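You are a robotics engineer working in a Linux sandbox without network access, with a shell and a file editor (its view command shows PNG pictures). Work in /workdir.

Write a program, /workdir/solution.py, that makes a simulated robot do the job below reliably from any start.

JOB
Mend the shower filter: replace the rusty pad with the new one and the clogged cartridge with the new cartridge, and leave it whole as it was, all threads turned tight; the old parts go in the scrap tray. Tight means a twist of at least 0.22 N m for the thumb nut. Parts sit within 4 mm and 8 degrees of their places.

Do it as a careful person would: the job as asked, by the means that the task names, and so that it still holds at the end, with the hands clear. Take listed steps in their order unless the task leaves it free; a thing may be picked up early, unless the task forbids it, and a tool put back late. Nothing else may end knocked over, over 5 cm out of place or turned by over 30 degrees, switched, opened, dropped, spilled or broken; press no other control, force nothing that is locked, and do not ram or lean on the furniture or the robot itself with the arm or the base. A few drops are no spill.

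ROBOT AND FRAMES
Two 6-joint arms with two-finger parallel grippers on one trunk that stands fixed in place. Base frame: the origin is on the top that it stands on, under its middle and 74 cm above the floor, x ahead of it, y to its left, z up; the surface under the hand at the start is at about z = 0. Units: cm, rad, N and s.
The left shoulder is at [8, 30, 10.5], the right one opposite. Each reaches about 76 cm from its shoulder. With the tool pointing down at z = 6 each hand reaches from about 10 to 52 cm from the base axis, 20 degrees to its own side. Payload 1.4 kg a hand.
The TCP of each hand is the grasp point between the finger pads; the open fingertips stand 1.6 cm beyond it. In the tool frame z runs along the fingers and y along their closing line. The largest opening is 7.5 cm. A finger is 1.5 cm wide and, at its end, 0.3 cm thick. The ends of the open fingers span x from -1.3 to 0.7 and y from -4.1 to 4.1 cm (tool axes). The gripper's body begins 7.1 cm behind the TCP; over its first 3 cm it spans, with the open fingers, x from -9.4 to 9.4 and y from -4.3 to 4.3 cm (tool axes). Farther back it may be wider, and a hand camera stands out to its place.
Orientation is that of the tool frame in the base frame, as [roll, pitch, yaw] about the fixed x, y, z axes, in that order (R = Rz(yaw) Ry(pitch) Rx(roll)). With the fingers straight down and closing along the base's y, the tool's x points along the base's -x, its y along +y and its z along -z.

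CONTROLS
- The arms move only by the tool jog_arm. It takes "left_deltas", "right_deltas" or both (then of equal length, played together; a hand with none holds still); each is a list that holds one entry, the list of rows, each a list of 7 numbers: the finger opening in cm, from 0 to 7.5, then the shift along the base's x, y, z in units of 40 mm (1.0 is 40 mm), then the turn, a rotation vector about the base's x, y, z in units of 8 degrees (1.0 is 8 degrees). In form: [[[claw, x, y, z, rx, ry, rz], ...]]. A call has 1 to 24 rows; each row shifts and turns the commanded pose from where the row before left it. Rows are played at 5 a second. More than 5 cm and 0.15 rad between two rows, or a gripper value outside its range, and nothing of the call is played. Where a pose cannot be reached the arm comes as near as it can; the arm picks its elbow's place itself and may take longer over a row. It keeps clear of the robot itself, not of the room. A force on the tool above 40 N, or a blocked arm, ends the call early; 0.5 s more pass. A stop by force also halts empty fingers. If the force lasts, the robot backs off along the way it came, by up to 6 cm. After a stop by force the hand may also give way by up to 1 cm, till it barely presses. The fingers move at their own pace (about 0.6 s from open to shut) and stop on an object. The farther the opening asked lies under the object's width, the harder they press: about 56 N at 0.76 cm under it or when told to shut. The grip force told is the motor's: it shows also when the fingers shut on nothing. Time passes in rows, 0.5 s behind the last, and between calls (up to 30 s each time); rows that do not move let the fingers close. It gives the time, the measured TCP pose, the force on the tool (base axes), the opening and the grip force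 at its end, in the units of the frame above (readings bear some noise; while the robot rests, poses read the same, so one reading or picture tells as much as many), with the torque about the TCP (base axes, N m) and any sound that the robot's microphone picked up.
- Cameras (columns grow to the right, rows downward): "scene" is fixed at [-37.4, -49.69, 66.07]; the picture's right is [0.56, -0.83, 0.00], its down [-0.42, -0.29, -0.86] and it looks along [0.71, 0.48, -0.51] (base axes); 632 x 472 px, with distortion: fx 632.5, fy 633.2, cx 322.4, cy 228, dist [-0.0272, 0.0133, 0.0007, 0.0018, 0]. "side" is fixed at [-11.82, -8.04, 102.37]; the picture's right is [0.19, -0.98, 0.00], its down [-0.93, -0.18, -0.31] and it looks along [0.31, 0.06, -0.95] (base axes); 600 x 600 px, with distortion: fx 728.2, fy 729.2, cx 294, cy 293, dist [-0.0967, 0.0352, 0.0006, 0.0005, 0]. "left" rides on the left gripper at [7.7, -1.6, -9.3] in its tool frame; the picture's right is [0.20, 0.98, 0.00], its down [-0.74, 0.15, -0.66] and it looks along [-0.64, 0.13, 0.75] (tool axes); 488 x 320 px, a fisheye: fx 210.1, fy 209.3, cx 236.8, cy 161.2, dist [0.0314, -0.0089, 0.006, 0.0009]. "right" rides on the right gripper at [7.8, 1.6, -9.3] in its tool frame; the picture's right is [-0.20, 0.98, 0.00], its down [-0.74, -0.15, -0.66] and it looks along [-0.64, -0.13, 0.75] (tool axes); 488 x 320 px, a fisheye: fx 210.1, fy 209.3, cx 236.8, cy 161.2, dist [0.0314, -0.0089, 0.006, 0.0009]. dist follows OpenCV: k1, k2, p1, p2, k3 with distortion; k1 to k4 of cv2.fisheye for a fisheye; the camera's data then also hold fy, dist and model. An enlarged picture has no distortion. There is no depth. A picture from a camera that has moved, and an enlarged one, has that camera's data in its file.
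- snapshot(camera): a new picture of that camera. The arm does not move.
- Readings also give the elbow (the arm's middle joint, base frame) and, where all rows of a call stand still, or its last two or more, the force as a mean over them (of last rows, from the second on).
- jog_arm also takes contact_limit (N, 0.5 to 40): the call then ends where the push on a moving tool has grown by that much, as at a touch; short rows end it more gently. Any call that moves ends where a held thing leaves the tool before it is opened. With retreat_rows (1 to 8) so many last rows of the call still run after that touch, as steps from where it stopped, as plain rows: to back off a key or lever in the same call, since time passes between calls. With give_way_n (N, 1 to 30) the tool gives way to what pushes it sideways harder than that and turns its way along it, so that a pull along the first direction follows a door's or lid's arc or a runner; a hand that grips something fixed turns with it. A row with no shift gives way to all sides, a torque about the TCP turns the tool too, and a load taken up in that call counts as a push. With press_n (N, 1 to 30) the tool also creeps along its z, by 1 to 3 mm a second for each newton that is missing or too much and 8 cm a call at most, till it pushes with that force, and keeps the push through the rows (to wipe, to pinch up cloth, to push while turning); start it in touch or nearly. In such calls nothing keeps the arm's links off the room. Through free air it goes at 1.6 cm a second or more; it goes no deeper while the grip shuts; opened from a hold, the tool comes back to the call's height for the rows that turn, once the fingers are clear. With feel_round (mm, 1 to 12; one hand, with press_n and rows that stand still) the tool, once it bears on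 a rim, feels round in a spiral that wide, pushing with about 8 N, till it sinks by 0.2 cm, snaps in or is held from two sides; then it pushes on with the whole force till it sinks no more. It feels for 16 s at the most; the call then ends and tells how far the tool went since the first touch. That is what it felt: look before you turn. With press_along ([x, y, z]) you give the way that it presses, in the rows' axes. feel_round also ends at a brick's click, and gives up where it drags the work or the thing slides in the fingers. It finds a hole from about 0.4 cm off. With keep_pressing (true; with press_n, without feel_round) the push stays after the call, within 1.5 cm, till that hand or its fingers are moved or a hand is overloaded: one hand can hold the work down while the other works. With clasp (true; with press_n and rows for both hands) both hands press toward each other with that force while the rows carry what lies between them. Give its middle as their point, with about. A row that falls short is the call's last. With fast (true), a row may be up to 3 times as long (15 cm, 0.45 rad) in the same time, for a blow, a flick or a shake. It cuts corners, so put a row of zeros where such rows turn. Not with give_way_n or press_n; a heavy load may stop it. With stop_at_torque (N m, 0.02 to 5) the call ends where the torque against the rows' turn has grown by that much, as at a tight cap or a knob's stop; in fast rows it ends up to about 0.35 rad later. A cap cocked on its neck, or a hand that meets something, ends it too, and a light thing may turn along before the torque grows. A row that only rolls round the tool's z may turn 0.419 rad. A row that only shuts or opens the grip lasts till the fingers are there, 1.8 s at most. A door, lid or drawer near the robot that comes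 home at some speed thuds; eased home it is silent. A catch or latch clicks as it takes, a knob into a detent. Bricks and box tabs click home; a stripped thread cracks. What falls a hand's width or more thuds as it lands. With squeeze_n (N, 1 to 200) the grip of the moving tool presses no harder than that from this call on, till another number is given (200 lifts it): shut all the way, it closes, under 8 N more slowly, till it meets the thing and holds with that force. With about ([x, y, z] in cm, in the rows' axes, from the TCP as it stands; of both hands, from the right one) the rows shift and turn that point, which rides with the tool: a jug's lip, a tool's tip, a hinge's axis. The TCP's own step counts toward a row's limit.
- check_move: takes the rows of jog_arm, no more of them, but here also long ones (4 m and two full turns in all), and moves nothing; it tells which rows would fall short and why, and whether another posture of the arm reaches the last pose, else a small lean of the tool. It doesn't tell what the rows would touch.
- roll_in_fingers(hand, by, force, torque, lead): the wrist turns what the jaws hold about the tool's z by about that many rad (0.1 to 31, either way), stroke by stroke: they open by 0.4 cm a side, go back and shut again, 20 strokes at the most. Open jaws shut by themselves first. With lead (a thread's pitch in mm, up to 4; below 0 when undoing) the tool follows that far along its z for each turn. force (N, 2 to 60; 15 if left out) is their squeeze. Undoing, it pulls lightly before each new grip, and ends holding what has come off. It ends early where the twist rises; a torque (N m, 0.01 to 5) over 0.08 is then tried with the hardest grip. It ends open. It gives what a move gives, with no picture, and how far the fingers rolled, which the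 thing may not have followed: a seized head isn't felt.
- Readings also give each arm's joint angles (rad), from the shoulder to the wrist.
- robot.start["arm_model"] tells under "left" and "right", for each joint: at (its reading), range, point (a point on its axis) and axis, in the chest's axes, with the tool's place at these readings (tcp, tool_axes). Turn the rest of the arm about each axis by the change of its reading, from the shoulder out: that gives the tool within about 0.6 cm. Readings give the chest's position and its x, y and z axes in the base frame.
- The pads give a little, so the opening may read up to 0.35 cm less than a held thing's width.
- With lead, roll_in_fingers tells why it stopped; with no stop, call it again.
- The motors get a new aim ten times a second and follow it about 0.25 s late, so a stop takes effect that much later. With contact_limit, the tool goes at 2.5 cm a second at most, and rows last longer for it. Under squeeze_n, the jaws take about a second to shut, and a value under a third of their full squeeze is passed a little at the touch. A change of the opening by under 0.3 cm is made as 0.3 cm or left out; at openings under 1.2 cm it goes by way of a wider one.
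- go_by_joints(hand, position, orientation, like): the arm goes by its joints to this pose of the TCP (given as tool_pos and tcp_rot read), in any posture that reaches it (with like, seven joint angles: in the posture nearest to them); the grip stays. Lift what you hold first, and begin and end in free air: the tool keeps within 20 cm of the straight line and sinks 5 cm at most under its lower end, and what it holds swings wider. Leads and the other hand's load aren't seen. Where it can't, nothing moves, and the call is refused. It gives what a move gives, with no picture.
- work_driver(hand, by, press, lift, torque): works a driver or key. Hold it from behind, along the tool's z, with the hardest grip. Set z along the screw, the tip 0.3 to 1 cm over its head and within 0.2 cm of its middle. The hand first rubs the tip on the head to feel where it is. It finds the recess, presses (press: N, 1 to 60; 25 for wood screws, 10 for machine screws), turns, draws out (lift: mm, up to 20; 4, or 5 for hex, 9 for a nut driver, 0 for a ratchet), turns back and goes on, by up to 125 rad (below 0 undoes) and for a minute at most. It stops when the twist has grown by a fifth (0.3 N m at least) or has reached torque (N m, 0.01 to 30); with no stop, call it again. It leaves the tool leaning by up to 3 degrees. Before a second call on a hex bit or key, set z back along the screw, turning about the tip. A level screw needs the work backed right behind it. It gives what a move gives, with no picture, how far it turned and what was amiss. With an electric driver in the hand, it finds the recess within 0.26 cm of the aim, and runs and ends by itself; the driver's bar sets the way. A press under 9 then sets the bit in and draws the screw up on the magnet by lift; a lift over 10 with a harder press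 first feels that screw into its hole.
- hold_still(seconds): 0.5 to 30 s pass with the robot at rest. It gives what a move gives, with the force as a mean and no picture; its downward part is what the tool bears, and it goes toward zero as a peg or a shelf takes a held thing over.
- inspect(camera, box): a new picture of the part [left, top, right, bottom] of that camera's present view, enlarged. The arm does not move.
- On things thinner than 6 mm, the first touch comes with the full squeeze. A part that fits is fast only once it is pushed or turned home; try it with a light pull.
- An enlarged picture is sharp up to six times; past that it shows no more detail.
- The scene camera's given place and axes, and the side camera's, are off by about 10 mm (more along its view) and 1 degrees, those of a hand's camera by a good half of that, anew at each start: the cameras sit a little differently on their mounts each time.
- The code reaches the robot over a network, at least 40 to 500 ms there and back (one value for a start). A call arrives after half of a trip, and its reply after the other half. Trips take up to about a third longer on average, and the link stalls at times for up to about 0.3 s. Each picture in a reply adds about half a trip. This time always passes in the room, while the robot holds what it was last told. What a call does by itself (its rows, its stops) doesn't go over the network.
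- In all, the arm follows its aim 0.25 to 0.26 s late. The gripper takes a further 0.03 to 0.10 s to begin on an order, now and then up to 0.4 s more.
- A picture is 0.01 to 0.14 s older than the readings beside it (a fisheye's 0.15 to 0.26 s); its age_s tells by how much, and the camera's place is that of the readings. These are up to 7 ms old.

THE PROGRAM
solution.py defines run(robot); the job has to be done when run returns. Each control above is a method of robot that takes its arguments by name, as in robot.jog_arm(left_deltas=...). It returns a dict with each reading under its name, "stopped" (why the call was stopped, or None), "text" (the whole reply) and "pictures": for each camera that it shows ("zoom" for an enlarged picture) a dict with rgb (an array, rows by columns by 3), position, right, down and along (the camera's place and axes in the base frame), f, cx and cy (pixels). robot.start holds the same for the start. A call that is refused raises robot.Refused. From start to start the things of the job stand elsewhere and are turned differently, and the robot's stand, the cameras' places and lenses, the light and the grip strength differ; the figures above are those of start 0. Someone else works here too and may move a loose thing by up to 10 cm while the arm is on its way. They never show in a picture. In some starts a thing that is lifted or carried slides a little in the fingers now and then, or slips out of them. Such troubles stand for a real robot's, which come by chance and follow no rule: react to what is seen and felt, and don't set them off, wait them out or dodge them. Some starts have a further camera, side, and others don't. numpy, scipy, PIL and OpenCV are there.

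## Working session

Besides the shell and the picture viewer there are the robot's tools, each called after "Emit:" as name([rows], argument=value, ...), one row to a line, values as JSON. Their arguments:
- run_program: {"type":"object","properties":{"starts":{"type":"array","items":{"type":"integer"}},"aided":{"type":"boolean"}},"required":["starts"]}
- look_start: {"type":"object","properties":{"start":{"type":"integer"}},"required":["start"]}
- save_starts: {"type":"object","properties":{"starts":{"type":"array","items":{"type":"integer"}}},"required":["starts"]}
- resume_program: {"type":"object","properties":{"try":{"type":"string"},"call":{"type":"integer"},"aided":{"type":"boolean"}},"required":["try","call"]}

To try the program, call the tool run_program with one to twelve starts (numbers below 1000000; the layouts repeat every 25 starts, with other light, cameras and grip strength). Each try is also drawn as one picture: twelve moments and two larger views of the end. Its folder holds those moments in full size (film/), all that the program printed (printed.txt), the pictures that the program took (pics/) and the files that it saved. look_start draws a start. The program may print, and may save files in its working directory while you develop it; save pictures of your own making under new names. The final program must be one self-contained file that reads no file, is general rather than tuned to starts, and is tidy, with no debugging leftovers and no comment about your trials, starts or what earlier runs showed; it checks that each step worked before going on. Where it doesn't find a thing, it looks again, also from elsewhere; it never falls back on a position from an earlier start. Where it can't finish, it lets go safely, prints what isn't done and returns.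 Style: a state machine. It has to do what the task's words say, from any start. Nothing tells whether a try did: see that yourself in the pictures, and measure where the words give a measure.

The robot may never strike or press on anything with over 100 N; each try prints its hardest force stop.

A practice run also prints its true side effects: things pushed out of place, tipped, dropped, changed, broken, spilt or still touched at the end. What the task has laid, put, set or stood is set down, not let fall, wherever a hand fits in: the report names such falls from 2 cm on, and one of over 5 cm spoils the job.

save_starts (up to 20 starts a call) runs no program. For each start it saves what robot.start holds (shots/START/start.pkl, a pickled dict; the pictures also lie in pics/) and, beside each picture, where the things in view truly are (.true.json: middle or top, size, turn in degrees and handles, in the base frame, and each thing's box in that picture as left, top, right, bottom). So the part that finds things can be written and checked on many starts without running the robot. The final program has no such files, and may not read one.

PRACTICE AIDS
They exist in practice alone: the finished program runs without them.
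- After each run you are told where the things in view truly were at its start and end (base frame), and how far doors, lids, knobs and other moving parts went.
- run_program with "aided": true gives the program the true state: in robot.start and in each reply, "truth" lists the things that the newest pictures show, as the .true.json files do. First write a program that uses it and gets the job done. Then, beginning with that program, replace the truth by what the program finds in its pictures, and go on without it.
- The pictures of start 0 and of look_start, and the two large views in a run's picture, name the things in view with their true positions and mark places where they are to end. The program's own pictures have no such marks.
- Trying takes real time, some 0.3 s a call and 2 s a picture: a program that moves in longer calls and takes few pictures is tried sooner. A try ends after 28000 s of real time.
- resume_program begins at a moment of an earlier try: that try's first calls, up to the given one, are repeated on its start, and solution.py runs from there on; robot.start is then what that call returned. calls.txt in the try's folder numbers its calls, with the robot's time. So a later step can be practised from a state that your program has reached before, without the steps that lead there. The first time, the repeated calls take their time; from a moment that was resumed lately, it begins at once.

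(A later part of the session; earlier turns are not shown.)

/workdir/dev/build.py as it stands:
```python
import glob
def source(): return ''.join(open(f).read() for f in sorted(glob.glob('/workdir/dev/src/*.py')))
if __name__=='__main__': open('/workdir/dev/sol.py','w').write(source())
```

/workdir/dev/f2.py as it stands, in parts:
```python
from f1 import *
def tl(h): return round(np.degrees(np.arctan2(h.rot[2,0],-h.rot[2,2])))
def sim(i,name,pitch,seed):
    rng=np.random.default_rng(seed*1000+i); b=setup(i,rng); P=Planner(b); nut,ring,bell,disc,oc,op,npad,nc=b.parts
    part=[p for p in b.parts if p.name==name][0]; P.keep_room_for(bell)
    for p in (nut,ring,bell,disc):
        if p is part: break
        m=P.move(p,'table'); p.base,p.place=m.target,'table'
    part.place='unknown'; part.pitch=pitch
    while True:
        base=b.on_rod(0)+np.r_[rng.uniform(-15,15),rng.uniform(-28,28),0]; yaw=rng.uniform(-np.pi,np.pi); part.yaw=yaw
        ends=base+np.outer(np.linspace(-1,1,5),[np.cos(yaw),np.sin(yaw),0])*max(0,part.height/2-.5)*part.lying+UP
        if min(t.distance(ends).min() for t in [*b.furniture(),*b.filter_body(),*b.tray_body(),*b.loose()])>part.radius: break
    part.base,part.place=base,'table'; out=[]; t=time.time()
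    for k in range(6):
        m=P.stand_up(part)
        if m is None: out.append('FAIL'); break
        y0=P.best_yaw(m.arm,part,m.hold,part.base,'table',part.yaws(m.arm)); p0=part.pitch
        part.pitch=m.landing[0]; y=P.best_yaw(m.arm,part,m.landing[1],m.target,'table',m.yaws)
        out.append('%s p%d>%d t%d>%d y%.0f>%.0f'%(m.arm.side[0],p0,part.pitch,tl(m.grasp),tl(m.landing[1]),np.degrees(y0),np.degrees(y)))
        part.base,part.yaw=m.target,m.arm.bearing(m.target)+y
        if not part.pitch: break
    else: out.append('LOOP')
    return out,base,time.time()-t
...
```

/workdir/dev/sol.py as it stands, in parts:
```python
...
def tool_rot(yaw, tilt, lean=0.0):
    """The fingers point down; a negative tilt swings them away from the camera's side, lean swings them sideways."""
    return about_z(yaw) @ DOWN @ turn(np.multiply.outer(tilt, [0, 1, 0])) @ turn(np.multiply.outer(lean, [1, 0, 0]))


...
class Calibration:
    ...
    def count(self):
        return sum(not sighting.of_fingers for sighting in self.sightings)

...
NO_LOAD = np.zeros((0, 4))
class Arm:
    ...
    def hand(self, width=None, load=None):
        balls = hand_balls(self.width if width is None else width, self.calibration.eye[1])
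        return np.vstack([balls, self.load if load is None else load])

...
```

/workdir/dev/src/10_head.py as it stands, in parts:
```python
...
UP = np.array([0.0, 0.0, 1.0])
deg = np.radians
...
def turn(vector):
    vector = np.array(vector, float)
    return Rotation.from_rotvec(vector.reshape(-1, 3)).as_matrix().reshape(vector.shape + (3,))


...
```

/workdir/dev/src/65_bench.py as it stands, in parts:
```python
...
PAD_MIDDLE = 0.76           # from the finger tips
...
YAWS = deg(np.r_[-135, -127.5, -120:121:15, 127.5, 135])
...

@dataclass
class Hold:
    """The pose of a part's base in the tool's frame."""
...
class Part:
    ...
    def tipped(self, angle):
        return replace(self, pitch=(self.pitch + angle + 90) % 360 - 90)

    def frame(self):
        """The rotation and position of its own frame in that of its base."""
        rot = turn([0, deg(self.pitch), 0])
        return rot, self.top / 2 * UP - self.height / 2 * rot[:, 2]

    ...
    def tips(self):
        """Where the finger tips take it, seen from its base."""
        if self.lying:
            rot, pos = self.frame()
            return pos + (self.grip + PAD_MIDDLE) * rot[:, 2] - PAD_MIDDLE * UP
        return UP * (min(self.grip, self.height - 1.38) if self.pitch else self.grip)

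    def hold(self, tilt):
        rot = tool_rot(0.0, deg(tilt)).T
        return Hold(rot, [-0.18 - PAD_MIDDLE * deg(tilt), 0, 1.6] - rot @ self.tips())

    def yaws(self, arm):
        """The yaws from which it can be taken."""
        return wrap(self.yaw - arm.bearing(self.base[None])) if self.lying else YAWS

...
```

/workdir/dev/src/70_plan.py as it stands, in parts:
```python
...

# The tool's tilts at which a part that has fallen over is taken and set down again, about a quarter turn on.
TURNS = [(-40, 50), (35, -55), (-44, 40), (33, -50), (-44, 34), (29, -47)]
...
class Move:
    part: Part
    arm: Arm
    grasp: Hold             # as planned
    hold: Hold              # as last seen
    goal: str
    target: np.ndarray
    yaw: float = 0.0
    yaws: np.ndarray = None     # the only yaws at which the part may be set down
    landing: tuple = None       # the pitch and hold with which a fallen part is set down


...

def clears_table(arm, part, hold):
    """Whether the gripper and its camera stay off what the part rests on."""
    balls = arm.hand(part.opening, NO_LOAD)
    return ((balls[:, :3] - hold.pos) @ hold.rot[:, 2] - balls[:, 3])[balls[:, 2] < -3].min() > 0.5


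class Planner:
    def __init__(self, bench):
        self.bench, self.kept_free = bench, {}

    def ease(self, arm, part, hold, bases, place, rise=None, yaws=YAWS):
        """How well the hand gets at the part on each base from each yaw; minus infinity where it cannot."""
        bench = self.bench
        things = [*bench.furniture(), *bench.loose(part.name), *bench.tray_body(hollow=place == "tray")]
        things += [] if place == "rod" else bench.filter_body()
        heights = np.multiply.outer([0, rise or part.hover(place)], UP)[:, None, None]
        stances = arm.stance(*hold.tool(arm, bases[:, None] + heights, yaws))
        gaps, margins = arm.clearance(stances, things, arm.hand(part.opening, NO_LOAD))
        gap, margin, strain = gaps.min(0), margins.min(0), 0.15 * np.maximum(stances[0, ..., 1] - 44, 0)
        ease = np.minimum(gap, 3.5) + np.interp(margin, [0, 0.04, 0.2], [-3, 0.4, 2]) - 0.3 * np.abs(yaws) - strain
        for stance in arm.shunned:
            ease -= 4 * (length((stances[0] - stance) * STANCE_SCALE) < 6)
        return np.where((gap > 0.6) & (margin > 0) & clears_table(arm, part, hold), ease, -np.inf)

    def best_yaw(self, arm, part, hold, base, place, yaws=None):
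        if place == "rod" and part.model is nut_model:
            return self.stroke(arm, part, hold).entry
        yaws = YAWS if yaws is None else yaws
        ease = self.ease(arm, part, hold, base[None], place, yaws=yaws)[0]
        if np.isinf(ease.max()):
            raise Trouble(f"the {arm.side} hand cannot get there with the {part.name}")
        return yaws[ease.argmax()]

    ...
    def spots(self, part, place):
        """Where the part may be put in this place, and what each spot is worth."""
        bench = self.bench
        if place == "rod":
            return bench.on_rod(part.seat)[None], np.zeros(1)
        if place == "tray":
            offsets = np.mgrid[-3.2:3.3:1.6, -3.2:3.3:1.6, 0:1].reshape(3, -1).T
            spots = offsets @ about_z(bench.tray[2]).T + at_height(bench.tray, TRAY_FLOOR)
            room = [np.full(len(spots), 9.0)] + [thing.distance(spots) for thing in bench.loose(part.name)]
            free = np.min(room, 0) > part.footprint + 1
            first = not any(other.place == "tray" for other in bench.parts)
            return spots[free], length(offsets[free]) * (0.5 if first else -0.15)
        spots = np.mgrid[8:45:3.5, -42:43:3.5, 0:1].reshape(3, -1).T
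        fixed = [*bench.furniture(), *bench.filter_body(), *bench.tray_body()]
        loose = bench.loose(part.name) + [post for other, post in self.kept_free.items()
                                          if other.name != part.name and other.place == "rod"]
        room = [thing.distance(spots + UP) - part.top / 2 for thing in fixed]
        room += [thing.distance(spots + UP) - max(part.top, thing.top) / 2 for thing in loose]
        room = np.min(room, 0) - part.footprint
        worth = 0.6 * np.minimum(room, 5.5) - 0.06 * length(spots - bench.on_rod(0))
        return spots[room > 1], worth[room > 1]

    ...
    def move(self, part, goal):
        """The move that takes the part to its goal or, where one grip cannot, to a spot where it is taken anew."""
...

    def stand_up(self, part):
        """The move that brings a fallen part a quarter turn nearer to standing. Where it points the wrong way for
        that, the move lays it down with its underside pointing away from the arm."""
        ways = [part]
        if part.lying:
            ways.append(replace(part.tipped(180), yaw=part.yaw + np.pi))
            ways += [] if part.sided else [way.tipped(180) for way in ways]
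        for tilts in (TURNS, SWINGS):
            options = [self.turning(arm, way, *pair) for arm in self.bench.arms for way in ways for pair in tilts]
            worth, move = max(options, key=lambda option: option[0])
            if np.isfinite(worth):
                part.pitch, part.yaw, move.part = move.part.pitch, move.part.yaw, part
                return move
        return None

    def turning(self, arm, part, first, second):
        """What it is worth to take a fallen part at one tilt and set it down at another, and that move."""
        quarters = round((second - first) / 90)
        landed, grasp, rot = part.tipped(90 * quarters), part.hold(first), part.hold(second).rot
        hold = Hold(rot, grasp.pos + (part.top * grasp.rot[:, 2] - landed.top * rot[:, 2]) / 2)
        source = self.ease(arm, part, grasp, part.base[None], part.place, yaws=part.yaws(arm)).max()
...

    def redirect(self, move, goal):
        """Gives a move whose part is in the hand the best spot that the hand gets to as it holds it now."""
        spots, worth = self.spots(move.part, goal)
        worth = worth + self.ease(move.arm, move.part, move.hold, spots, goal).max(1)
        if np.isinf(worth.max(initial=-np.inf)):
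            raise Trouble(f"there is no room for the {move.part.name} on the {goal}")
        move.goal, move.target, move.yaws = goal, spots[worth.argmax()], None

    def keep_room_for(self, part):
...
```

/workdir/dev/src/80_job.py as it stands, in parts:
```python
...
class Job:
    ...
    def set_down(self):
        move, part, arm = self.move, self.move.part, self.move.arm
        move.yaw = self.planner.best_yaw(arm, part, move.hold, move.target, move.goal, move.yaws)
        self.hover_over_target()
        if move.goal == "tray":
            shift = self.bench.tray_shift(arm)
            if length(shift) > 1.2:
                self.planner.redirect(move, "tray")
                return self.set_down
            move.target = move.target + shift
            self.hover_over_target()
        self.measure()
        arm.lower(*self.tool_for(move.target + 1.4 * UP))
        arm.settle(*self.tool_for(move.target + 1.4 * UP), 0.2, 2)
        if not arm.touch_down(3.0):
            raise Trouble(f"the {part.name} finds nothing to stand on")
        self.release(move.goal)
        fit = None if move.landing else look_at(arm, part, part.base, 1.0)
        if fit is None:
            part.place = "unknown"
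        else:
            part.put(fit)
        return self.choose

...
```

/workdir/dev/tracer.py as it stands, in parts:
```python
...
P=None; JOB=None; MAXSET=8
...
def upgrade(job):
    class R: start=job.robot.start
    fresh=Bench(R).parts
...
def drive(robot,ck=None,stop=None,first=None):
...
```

```bash
cd /workdir/dev && python3 - <<'EOF'
def sub(path,old,new,cnt=1):
    s=open(path).read(); assert s.count(old)>=1,(path,old); assert cnt!=1 or s.count(old)==1,(path,old,s.count(old)); open(path,'w').write(s.replace(old,new))
def between(path,a,b,new):
    s=open(path).read(); i=s.index(a); j=s.index(b,i); open(path,'w').write(s[:i]+new+s[j:])
p='src/70_plan.py'
between(p,"# The tool's tilts at which","@dataclass\nclass Move",'''FALLEN_TILTS = (-47, -44, -40, -30, -20, -5, 10, 20, 29, 33, 36)      # at which a fallen part may be taken


''')
between(p,'def clears_table','class Planner','''def clears_table(arm, part, hold):
    """Whether fingers, gripper and camera stay off what the part rests on."""
    balls = arm.hand(part.opening, NO_LOAD)
    heights = (balls[:, :3] - hold.pos) @ hold.rot[:, 2] - balls[:, 3]
    return (heights > np.where(balls[:, 2] < -3, 0.5, 0.1)).all()


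def landings(arm, part, grasp, tilt):
    """The ways in which a fallen part that was taken at this tilt can be set down: a quarter turn on, or so nearly
    that it settles, and else as it lay. Each is the part as it then rests, the hold on it, and a cost."""
    middle = grasp.pos + part.top / 2 * grasp.rot[:, 2]
    for quarters in (-1, 1, 0):
        landed = part.tipped(90 * quarters)
        for short in range(0, 15 if landed.top > 2.5 else 25, 2):
            rot = landed.hold(tilt + quarters * (90 - short)).rot
            hold = Hold(rot, middle - landed.top / 2 * rot[:, 2])
            if landed.pitch != 180 and clears_table(arm, landed, hold):
                yield landed, hold, 0.2 * short if quarters else 8 + 0.05 * abs(tilt + 20)
                break


''')
sub(p,'''        ease = np.minimum(gap, 3.5) + np.interp(margin, [0, 0.04, 0.2], [-3, 0.4, 2]) - 0.3 * np.abs(yaws) - strain
''','''        ease = np.interp(gap, [0.2, 0.7, 3.5], [-4, 0.7, 3.5]) + np.interp(margin, [0, 0.04, 0.2], [-3, 0.4, 2])
        ease -= 0.3 * np.abs(yaws) + strain
''')
sub(p,'(gap > 0.6) & (margin > 0) & clears','(gap > 0.2) & (margin > 0) & clears')
sub(p,'np.minimum(room, 5.5) - 0.06','np.minimum(room, 9.0 if part.pitch else 5.5) - 0.06')
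between(p,'    def stand_up(','    def redirect(','''    def stand_up(self, part):
        """The move that brings a fallen part a quarter turn nearer to standing. Where the hand cannot take it so,
        the move lays it down in the open, with its underside pointing away from the arm."""
        options = []
        for arm, way, tilt, lean in product(self.bench.arms, part.ways(), FALLEN_TILTS, (0, -17, 17)):
            grasp = way.hold(tilt, lean)
            ease = self.ease(arm, way, grasp, way.base[None], way.place, yaws=way.yaws(arm)).max() - 0.08 * abs(lean)
            if np.isfinite(ease) and (way.lying or not lean):
                options += [(ease - cost, arm, way, grasp, landed, hold)
                            for landed, hold, cost in landings(arm, way, grasp, tilt)]
        for _, arm, way, grasp, landed, hold in sorted(options, key=lambda option: -option[0]):
            spots, worth = self.spots(landed, "table")
            worth = worth[:, None] + self.ease(arm, landed, hold, spots, "table") - landed.pitch / 30 * np.cos(YAWS)
            if np.isfinite(worth.max(initial=-np.inf)):
                spot, yaw = np.unravel_index((worth + arm.random.random(worth.shape)).argmax(), worth.shape)
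                part.pitch, part.yaw = way.pitch, way.yaw
                return Move(part, arm, grasp, grasp, "table", spots[spot], YAWS[yaw], (landed.pitch, hold))
        return None

''')
sub(p,'''    yaws: np.ndarray = None     # the only yaws at which the part may be set down
    landing: tuple = None       # the pitch''','''    landing: tuple = None   # the pitch''')
sub(p,'''        move.goal, move.target, move.yaws = goal, spots[worth.argmax()], None
''','''        (spot, yaw), move.goal = np.unravel_index(worth.argmax(), worth.shape), goal
        move.target, move.yaw = spots[spot], YAWS[yaw]
''')
sub(p,'''worth = worth + self.ease(move.arm, move.part, move.hold, spots, goal).max(1)''','''worth = worth[:, None] + self.ease(move.arm, move.part, move.hold, spots, goal)''')
sub(p,'''place, yaws=None):''','''place, yaws=YAWS):''')
sub(p,'''        yaws = YAWS if yaws is None else yaws
''','')
sub('src/80_job.py','''        move.yaw = self.planner.best_yaw(arm, part, move.hold, move.target, move.goal, move.yaws)
''','''        if not move.landing:
            move.yaw = self.planner.best_yaw(arm, part, move.hold, move.target, move.goal)
''')
p='src/65_bench.py'
between(p,'    def hold(self','    def yaws(','''    def hold(self, tilt, lean=0):
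        """The hold at a tilt of the tool; a part that lies may also be taken with the tool leaning round it."""
        rot = tool_rot(0.0, deg(tilt)).T
        middle = [-0.18 - PAD_MIDDLE * deg(tilt), 0, 1.6] + rot @ (self.top / 2 * UP - self.tips())
        rot = rot @ turn([deg(lean), 0, 0])
        return Hold(rot, middle - self.top / 2 * rot[:, 2])

''')
sub(p,'''    def frame(self):''','''    def ways(self):
        """All pitches and yaws that describe it as it rests."""
        ways = [self, replace(self.tipped(180), yaw=self.yaw + np.pi)] if self.lying else [self]
        return ways if self.sided else ways + [way.tipped(180) for way in ways]

    def frame(self):''')
sub('src/10_head.py','replace\n','replace\nfrom itertools import product\n')
s=open('f2.py').read()
s=s.replace("y=P.best_yaw(m.arm,part,m.landing[1],m.target,'table',m.yaws)","y=m.yaw").replace("return round(np.degrees(np.arctan2(h.rot[2,0],-h.rot[2,2])))","return round(np.degrees(np.arctan2(-h.rot[2,0],-h.rot[2,2])))").replace("R_[:4]","R_[:3]").replace("[:5]","[:3]")
open('f2.py','w').write(s)
s=open('tracer.py').read(); s=s.replace("np.arctan2(h.rot[2,0],-h.rot[2,2])","np.arctan2(-h.rot[2,0],-h.rot[2,2])"); open('tracer.py','w').write(s)
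EOF
python3 build.py
(python3 f2.py "range(0,25,2)" "[('filter bell',90),('new cartridge',90),('sealing ring',90)]" > /tmp/a.txt 2>&1 &  python3 f2.py "range(0,25,2)" "[('thumb nut',180),('new pad',90),('filter bell',180)]" > /tmp/b.txt 2>&1; wait); cat /tmp/a.txt /tmp/b.txt | cut -c1-230
```

```text
filter bell moves [ 0 19  5] fail 2 time 0.5
    [33.2 -6.1] ['r p-90>0 t-31>60 y42>-105']
    [ 21.4 -28.7] ['r p-90>-90 t-5>-5 y31>-15', 'r p-90>0 t-20>60 y-15>-105']
    [42.4 -5.3] ['l p-90>0 t-47>43 y-68>120']
    [ 7.8 -3.8] ['FAIL']
    [14.9 -0.2] ['FAIL']
new cartridge moves [ 0 20  4] fail 2 time 0.9
    [11.7  2.2] ['r p-90>-90 t-5>-5 y-106>-30', 'r p90>0 t30>-57 y-30>30']
    [ 21.4 -28.7] ['r p90>0 t33>-57 y31>30']
    [42.4 -5.3] ['r p-90>0 t-40>50 y34>-105']
    [33.9 23.2] ['FAIL']
    [ 14.6 -31.4] ['FAIL']
sealing ring moves [ 0 10  6  1] fail 9 time 1.5
    [14.5 19.8] ['r p-90>-90 t-30>-30 y51>30', 'r p-90>0 t-44>30 y30>-120']
    [ 21.4 -28.7] ['FAIL']
    [42.4 -5.3] ['r p-90>0 t-44>30 y34>-120']
    [ 21.4 -28.7] ['FAIL']
    [35.  12.1] ['FAIL']
    [ 13.5 -12.5] ['r p-90>-90 t-5>-5 y98>0', 'r p-90>-90 t-20>-20 y0>0', 'r p-90>-90 t-20>-20 y0>15', 'r p-90>-90 t-20>-20 y15>0', 'r p-90>-90 t-20>-20 y0>15', 'r p-90>-90 t-20>-20 y15>0', 'LOOP']
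thumb nut moves [ 0  0 17  2  0  1] fail 6 time 1.3
    [14.5 19.8] ['FAIL']
    [ 21.4 -28.7] ['r p180>90 t29>-47 y-105>-60', 'r p90>0 t33>-45 y-60>30']
    [42.4 -5.3] ['r p180>-90 t-44>34 y60>-15', 'r p-90>-90 t20>20 y-15>-15', 'r p-90>0 t-47>33 y-15>-90']
    [14.5 19.8] ['FAIL']
    [35.  12.1] ['FAIL']
    [ 7.8 -3.8] ['FAIL']
new pad moves [ 0 11 10  1] fail 4 time 1.3
    [14.5 19.8] ['r p90>90 t-30>-30 y51>75', 'r p-90>0 t-40>32 y75>-128']
    [ 16.7 -14.9] ['r p-90>-90 t-5>-5 y-9>-15', 'r p90>0 t29>-45 y-15>45']
    [42.4 -5.3] ['l p-90>0 t-47>31 y-68>90']
    [29.6  1.2] ['FAIL']
    [ 7.8 -3.8] ['FAIL']
    [33.9 23.2] ['FAIL']
filter bell moves [ 0  0 22  2] fail 2 time 1.1
    [14.5 19.8] ['r p180>-90 t-47>41 y60>-120', 'r p90>0 t21>-64 y60>60']
    [ 21.4 -28.7] ['l p180>-90 t-47>41 y0>90', 'l p90>0 t29>-61 y-90>-45']
    [42.4 -5.3] ['r p180>-90 t-47>41 y0>-90', 'r p-90>0 t-30>60 y-90>-128']
    [ 8.1 -6.9] ['FAIL']
    [ 7.5 -4.6] ['FAIL']
```

```bash
cd /workdir/dev && python3 - <<'EOF'
def sub(path,old,new):
    s=open(path).read(); assert s.count(old)==1,(path,old,s.count(old)); open(path,'w').write(s.replace(old,new))
p='src/70_plan.py'
sub(p,'if landed.pitch != 180 and clears_table','if not (quarters and landed.pitch == 180) and clears_table')
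sub(p,'''            worth = worth[:, None] + self.ease(arm, landed, hold, spots, "table") - landed.pitch / 30 * np.cos(YAWS)
''','''            pointing = -3 * np.sin(deg(landed.pitch)) * np.cos(YAWS)
            worth = worth[:, None] + self.ease(arm, landed, hold, spots, "table") + pointing
''')
EOF
python3 build.py; sed -n 1,60p src/70_plan.py; cat ../solution.py | head -5
(python3 f2.py "range(0,25,2)" "[('thumb nut',180)]" > /tmp/a.txt 2>&1 &  python3 f1.py "range(25)" "[0]" > /tmp/b.txt 2>&1; wait); cat /tmp/a.txt /tmp/b.txt | cut -c1-230
```

```text
# ---------------------------------------------------------------- which hand takes a part, how, and where to

FALLEN_TILTS = (-47, -44, -40, -30, -20, -5, 10, 20, 29, 33, 36)      # at which a fallen part may be taken


@dataclass
class Move:
    part: Part
    arm: Arm
    grasp: Hold             # as planned
    hold: Hold              # as last seen
    goal: str
    target: np.ndarray
    yaw: float = 0.0
    landing: tuple = None   # the pitch and hold with which a fallen part is set down


@dataclass
class Stroke:
    ease: float
    low: float
    high: float
    entry: float            # the yaw at which the hand comes down on the nut and leaves it

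    @property
    def span(self):
        return self.high - self.low


def clears_table(arm, part, hold):
    """Whether fingers, gripper and camera stay off what the part rests on."""
    balls = arm.hand(part.opening, NO_LOAD)
    heights = (balls[:, :3] - hold.pos) @ hold.rot[:, 2] - balls[:, 3]
    return (heights > np.where(balls[:, 2] < -3, 0.5, 0.1)).all()


def landings(arm, part, grasp, tilt):
    """The ways in which a fallen part that was taken at this tilt can be set down: a quarter turn on, or so nearly
    that it settles, and else as it lay. Each is the part as it then rests, the hold on it, and a cost."""
    middle = grasp.pos + part.top / 2 * grasp.rot[:, 2]
    for quarters in (-1, 1, 0):
        landed = part.tipped(90 * quarters)
        for short in range(0, 15 if landed.top > 2.5 else 25, 2):
            rot = landed.hold(tilt + quarters * (90 - short)).rot
            hold = Hold(rot, middle - landed.top / 2 * rot[:, 2])
            if not (quarters and landed.pitch == 180) and clears_table(arm, landed, hold):
                yield landed, hold, 0.2 * short if quarters else 8 + 0.05 * abs(tilt + 20)
                break


class Planner:
    def __init__(self, bench):
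        self.bench, self.kept_free = bench, {}

    def ease(self, arm, part, hold, bases, place, rise=None, yaws=YAWS):
        """How well the hand gets at the part on each base from each yaw; minus infinity where it cannot."""
        bench = self.bench
        things = [*bench.furniture(), *bench.loose(part.name), *bench.tray_body(hollow=place == "tray")]
        things += [] if place == "rod" else bench.filter_body()
        heights = np.multiply.outer([0, rise or part.hover(place)], UP)[:, None, None]
import sys; sys.path.insert(0,'/workdir/dev')
import tracer, sol, numpy as np
from harness import keep
def pics(job):
    b=job.bench; c=tracer.P.T('filter bell')+[0,0,0]
thumb nut moves [ 0  0 16  4  1  1] fail 4 time 1.7
    [14.5 19.8] ['l p180>180 t-5>-5 y45>0', 'l p180>-90 t-44>34 y0>90', 'l p90>0 t29>-45 y-90>-15']
    [ 21.4 -28.7] ['r p180>90 t29>-47 y-105>-60', 'r p90>0 t33>-45 y-60>30']
    [42.4 -5.3] ['r p180>-90 t-44>34 y60>-15', 'r p-90>-90 t20>20 y-15>-15', 'r p-90>0 t-47>33 y-15>-90']
    [35.  12.1] ['FAIL']
    [ 7.8 -3.8] ['FAIL']
    [30.5  1.6] ['l p180>-90 t-44>34 y-75>30', 'l p-90>-90 t-20>-20 y30>15', 'l p-90>-90 t-20>-20 y15>30', 'l p-90>-90 t-20>-20 y30>30', 'l p-90>-90 t-20>-20 y30>30', 'l p-90>-90 t-20>-20 y30>15', 'LOOP']
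17 0 [18.5 10. ] 13 rpad:l26(-135/-1.4,-135/2.2)>26,28 npad:l26(75/-0.3,-135/-1.4)
20 0 [18.5 -5. ] 13 npad:r20(45/0.6,-128/3.9)
```

```bash
cd /workdir/dev && python3 - <<'EOF'
def sub(path,old,new):
    s=open(path).read(); assert s.count(old)==1,(path,old,s.count(old)); open(path,'w').write(s.replace(old,new))
sub('src/70_plan.py','np.cos(YAWS)\n','np.cos(YAWS + arm.random.normal(0, 0.7))\n')
EOF
python3 build.py; cat > ../solution.py <<'EOF'
import sys; sys.path.insert(0,'/workdir/dev')
import tracer
def run(robot): tracer.drive(robot,ck='/workdir/runs/030_start13/ck_0256_find.pkl',stop=lambda j,n: n=='take' and j.move.part.name=='spreader disc')
EOF
```

```text
(no output)
```

Emit:
resume_program(try="030_start13", call=256, aided=true)

```text
start 13: the program crashed; ended at 485 s after 0 calls; force stops 0; side effects: none; picture: runs/032_start13/film.png
truly, at the start (base frame, cm): new pad middle [12.4, -15.5, 1.0], turned 80.0 degrees; new cartridge middle [26.6, 2.2, 3.0], turned 63.0 degrees; spreader disc middle [18.5, 10.0, 12.6], turned -90.0 degrees; filter bell middle [18.5, 10.0, 9.1], turned -90.0 degrees; sealing ring middle [18.5, 10.0, 14.6], turned -90.0 degrees; thumb nut middle [18.5, 10.0, 16.0], turned -90.0 degrees; rusty pad middle [18.5, 10.0, 5.0], turned -90.0 degrees; clogged cartridge middle [18.5, 10.0, 9.0], turned -90.0 degrees; scrap tray top [30.7, 35.2, 0.4], turned -63.0 degrees; scrap tray middle [30.7, 35.2, 1.5], turned -63.0 degrees; leaflet middle [41.5, 0.3, 13.3], turned -88.0 degrees
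truly, at the end (base frame, cm): new pad middle [12.4, -15.5, 1.0], turned 80.0 degrees; new cartridge middle [26.6, 2.2, 3.0], turned 63.0 degrees; spreader disc middle [18.4, 9.9, 12.6], turned -90.0 degrees; filter bell middle [24.7, -27.1, 2.9], turned -2.0 degrees; sealing ring middle [21.6, -21.1, 0.5], turned -120.0 degrees; thumb nut middle [21.6, -10.5, 0.9], turned -21.0 degrees; rusty pad middle [18.5, 10.0, 5.0], turned -90.0 degrees; clogged cartridge middle [18.4, 9.9, 9.0], turned -90.0 degrees; scrap tray top [30.7, 35.2, 0.4], turned -63.0 degrees; scrap tray middle [30.7, 35.2, 1.5], turned -63.0 degrees; leaflet middle [41.7, 0.8, 13.3], turned -88.0 degrees
Traceback (most recent call last):
  File "solution.py", line 3, in run
    def run(robot): tracer.drive(robot,ck='/workdir/runs/030_start13/ck_0256_find.pkl',stop=lambda j,n: n=='take' and j.move.part.name=='spreader disc')
                    ~~~~~~~~~~~~^^^^^^^^^^^^^^^^^^^^^^^^^^^^^^^^^^^^^^^^^^^^^^^^^^^^^^^^^^^^^^^^^^^^^^^^^^^^^^^^^^^^^^^^^^^^^^^^^^^^^^^^^^^^^^^^^^^^^^^^
  File "/workdir/dev/tracer.py", line 127, in drive
    JOB,name=pickle.load(open(ck,'rb')); P=JOB.robot; P.attach(robot); upgrade(JOB); state=getattr(JOB,first or name)
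                                                                       ~~~~~~~^^^^^
  File "/workdir/dev/tracer.py", line 48, in upgrade
    fresh=Bench(R).parts
          ~~~~~^^^
  File "/workdir/dev/sol.py", line 1236, in __init__
    self.arms = [Arm(robot, side, self.obstacles) for side in ("left", "right")]
                 ~~~^^^^^^^^^^^^^^^^^^^^^^^^^^^^^
  File "/workdir/dev/sol.py", line 760, in __init__
    self.lens = robot.start["pictures"][side]
                ~~~~~~~~~~~~~~~~~~~~~~~^^^^^^
KeyError: 'left'
```

```bash
cd /workdir/runs && d=$(ls -d 03[2-9]* | tail -1); cut -c1-200 $d/log.txt | head -70
```

```text
cut: 032_start13/log.txt: No such file or directory
```

```bash
cd /workdir/dev && sed -i 's/    class R: start=job.robot.start/    import truth\n    class R: start=truth.start(0)/' tracer.py && head -12 truth.py | cut -c1-200
```

```text
import json,glob,pickle
def truth(i):
    T={}
    for f in sorted(glob.glob(f'/workdir/shots/{i}/pics/*.true.json')):
        for t in json.load(open(f))['things']:
            if 'centre' in t: T[t['name']]=t
    return T
def start(i): return pickle.load(open(f'/workdir/shots/{i}/start.pkl','rb'))
```

Emit:
resume_program(try="030_start13", call=256, aided=true)

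```text
start 13: the program ran to its end; ended at 528 s after 34 calls; force stops 0; side effects: none; picture: runs/033_start13/film.png
truly, at the start (base frame, cm): new pad middle [12.4, -15.5, 1.0], turned 80.0 degrees; new cartridge middle [26.6, 2.2, 3.0], turned 63.0 degrees; spreader disc middle [18.5, 10.0, 12.6], turned -90.0 degrees; filter bell middle [18.5, 10.0, 9.1], turned -90.0 degrees; sealing ring middle [18.5, 10.0, 14.6], turned -90.0 degrees; thumb nut middle [18.5, 10.0, 16.0], turned -90.0 degrees; rusty pad middle [18.5, 10.0, 5.0], turned -90.0 degrees; clogged cartridge middle [18.5, 10.0, 9.0], turned -90.0 degrees; scrap tray top [30.7, 35.2, 0.4], turned -63.0 degrees; scrap tray middle [30.7, 35.2, 1.5], turned -63.0 degrees; leaflet middle [41.5, 0.3, 13.3], turned -88.0 degrees
truly, at the end (base frame, cm): new pad middle [12.4, -15.5, 1.0], turned 80.0 degrees; new cartridge middle [26.6, 2.2, 3.0], turned 63.0 degrees; spreader disc middle [18.4, 9.9, 12.6], turned -90.0 degrees; filter bell middle [35.7, -35.0, 5.1], turned -50.0 degrees; sealing ring middle [21.6, -21.1, 0.5], turned -120.0 degrees; thumb nut middle [21.6, -10.5, 0.9], turned -21.0 degrees; rusty pad middle [18.5, 10.0, 5.0], turned -90.0 degrees; clogged cartridge middle [18.4, 9.9, 9.0], turned -90.0 degrees; scrap tray top [30.7, 35.2, 0.4], turned -63.0 degrees; scrap tray middle [30.7, 35.2, 1.5], turned -63.0 degrees; leaflet middle [41.7, 0.8, 13.3], turned -88.0 degrees
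end: calls 290 t 528.0 real 55 cpu 3 setbacks 1
```

```bash
cd /workdir/runs && d=$(ls -d 03[2-9]* | tail -1); cut -c1-200 $d/log.txt | head -70
```

```text
clock 05:29:57
[256 t485 real0 cpu0] find
   snap r (-9,18,18,1,-20) v0
   look r filter bell p90 v1 0.28/69 NONE  | true [ 24.2 -27.    2.9] tilt 90 err [ 0.75 -0.36 -0.18]
   look r filter bell p-90 v2 0.22/65 NONE  | true [ 24.2 -27.    2.9] tilt 90 err [ 0.73 -0.19 -0.13]
   snap r (37,29,16,-61,-29) v3
   look r filter bell  v4 0.23/86 NONE  | true [ 24.2 -27.    2.9] tilt 90 err [ 0.35 -4.24  2.26]
   look r filter bell p180 v5 0.29/85 NONE  | true [ 24.2 -27.    2.9] tilt 90 err [ 0.51 -4.51  1.97]
   look r filter bell p90 v6 0.94/85 at [ 24.63 -27.07   0.12] moved [-0.11 -0.02  0.12] yaw 88  | true [ 24.2 -27.    2.9] tilt 90 err [ 0.43 -0.07  0.12]
   look r filter bell p-90 v7 0.59/85 at [ 24.61 -27.94   0.07] moved [-0.13 -0.89  0.07] yaw 88  | true [ 24.2 -27.    2.9] tilt 90 err [ 0.41 -0.94  0.07]
[263 t490 real9 cpu2] take filter bell right table>table [ 36. -35.   0.] tilt 29 pitch 90>0 tilt2 -61
   look r filter bell p90 v8 0.92/85 at [ 24.3  -27.19  -0.09] moved [-0.33 -0.12 -0.21] yaw 88  | true [ 24.2 -27.    2.9] tilt 90 err [ 0.1  -0.19 -0.09]
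   look r filter bell p90 v9 0.87/85 at [ 24.41 -27.03  -0.01] moved [0.11 0.16 0.08] yaw 89  | true [ 24.2 -27.    2.9] tilt 90 err [ 0.21 -0.03 -0.01]
[273 t505 real23 cpu2] lift
[275 t509 real28 cpu2] set_down
   lowered, off [-0.04  0.21  0.01] F [0.3 0.1 0.2] w 5.66
   touch True base [ 36.16 -35.2    0.34] F [ 0.1 -0.2 -1.3] w 5.66
[287 t526 real51 cpu2] find
   snap r (-4,21,15,11,-29) v10
   look r filter bell  v11 0.99/85 at [ 36.17 -35.22  -0.04] moved [ 0.26 -0.22 -0.04]  | true [ 35.7 -35.    5.1] tilt 0 err [ 0.47 -0.22 -0.04]
   look r filter bell p180 v12 0.74/81 at [ 36.35 -35.24  -0.3 ] moved [ 0.44 -0.24 -0.3 ]  | true [ 35.7 -35.    5.1] tilt 0 err [ 0.65 -0.24 -0.3 ]
[290 t528 real55 cpu3] take spreader disc right rod>table [15.  -3.5  0. ] tilt -25 
end: calls 290 t 528.0 real 55 cpu 3 setbacks 1
```

```bash
cd /workdir && ls && ls dev dev/src && wc -l dev/src/*.py && cat solution.py && ls runs | tail -8
```

```text
dev
pics
runs
shots
solution.py
start0
view
dev:
__pycache__
b1.py
b10.py
b11.py
b12.py
b13.py
b2.py
b3.py
b4.py
b5.py
b6.py
b7.py
b8.py
b9.py
build.py
c1.py
c2.py
cal.pkl
ck
dbg.py
devsol.py
exp.py
f1.py
f2.py
f3.py
f4.py
f5.py
harness.py
kin.py
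lay.py
lay2.py
lib0.py
m1.py
m2.py
m3.py
m4.py
m5.py
m6.py
m7.py
mont.py
moves.py
n1.py
p1.py
r1.py
r2.py
r3.py
r4.py
r5.py
rect.py
s1.py
show.py
sol.py
sol_030.py
src
t1.py
t10.py
t11.py
t2.py
t3.py
t4.py
t5.py
t6.py
t7.py
t8.py
t9.py
tracer.py
truth.py
v1.py
v2.py
v3.py
v4.py
vis.py

dev/src:
10_head.py
20_kin.py
30_cam.py
40_models.py
50_room.py
60_arm.py
65_bench.py
70_plan.py
80_job.py
    67 dev/src/10_head.py
   134 dev/src/20_kin.py
   297 dev/src/30_cam.py
   134 dev/src/40_models.py
   101 dev/src/50_room.py
   285 dev/src/60_arm.py
   482 dev/src/65_bench.py
   194 dev/src/70_plan.py
   432 dev/src/80_job.py
  2126 total
import sys; sys.path.insert(0,'/workdir/dev')
import tracer
def run(robot): tracer.drive(robot,ck='/workdir/runs/030_start13/ck_0256_find.pkl',stop=lambda j,n: n=='take' and j.move.part.name=='spreader disc')
030_start2
030_start4
030_start5
030_start7
030_start8
031_start13
032_start13
033_start13
```

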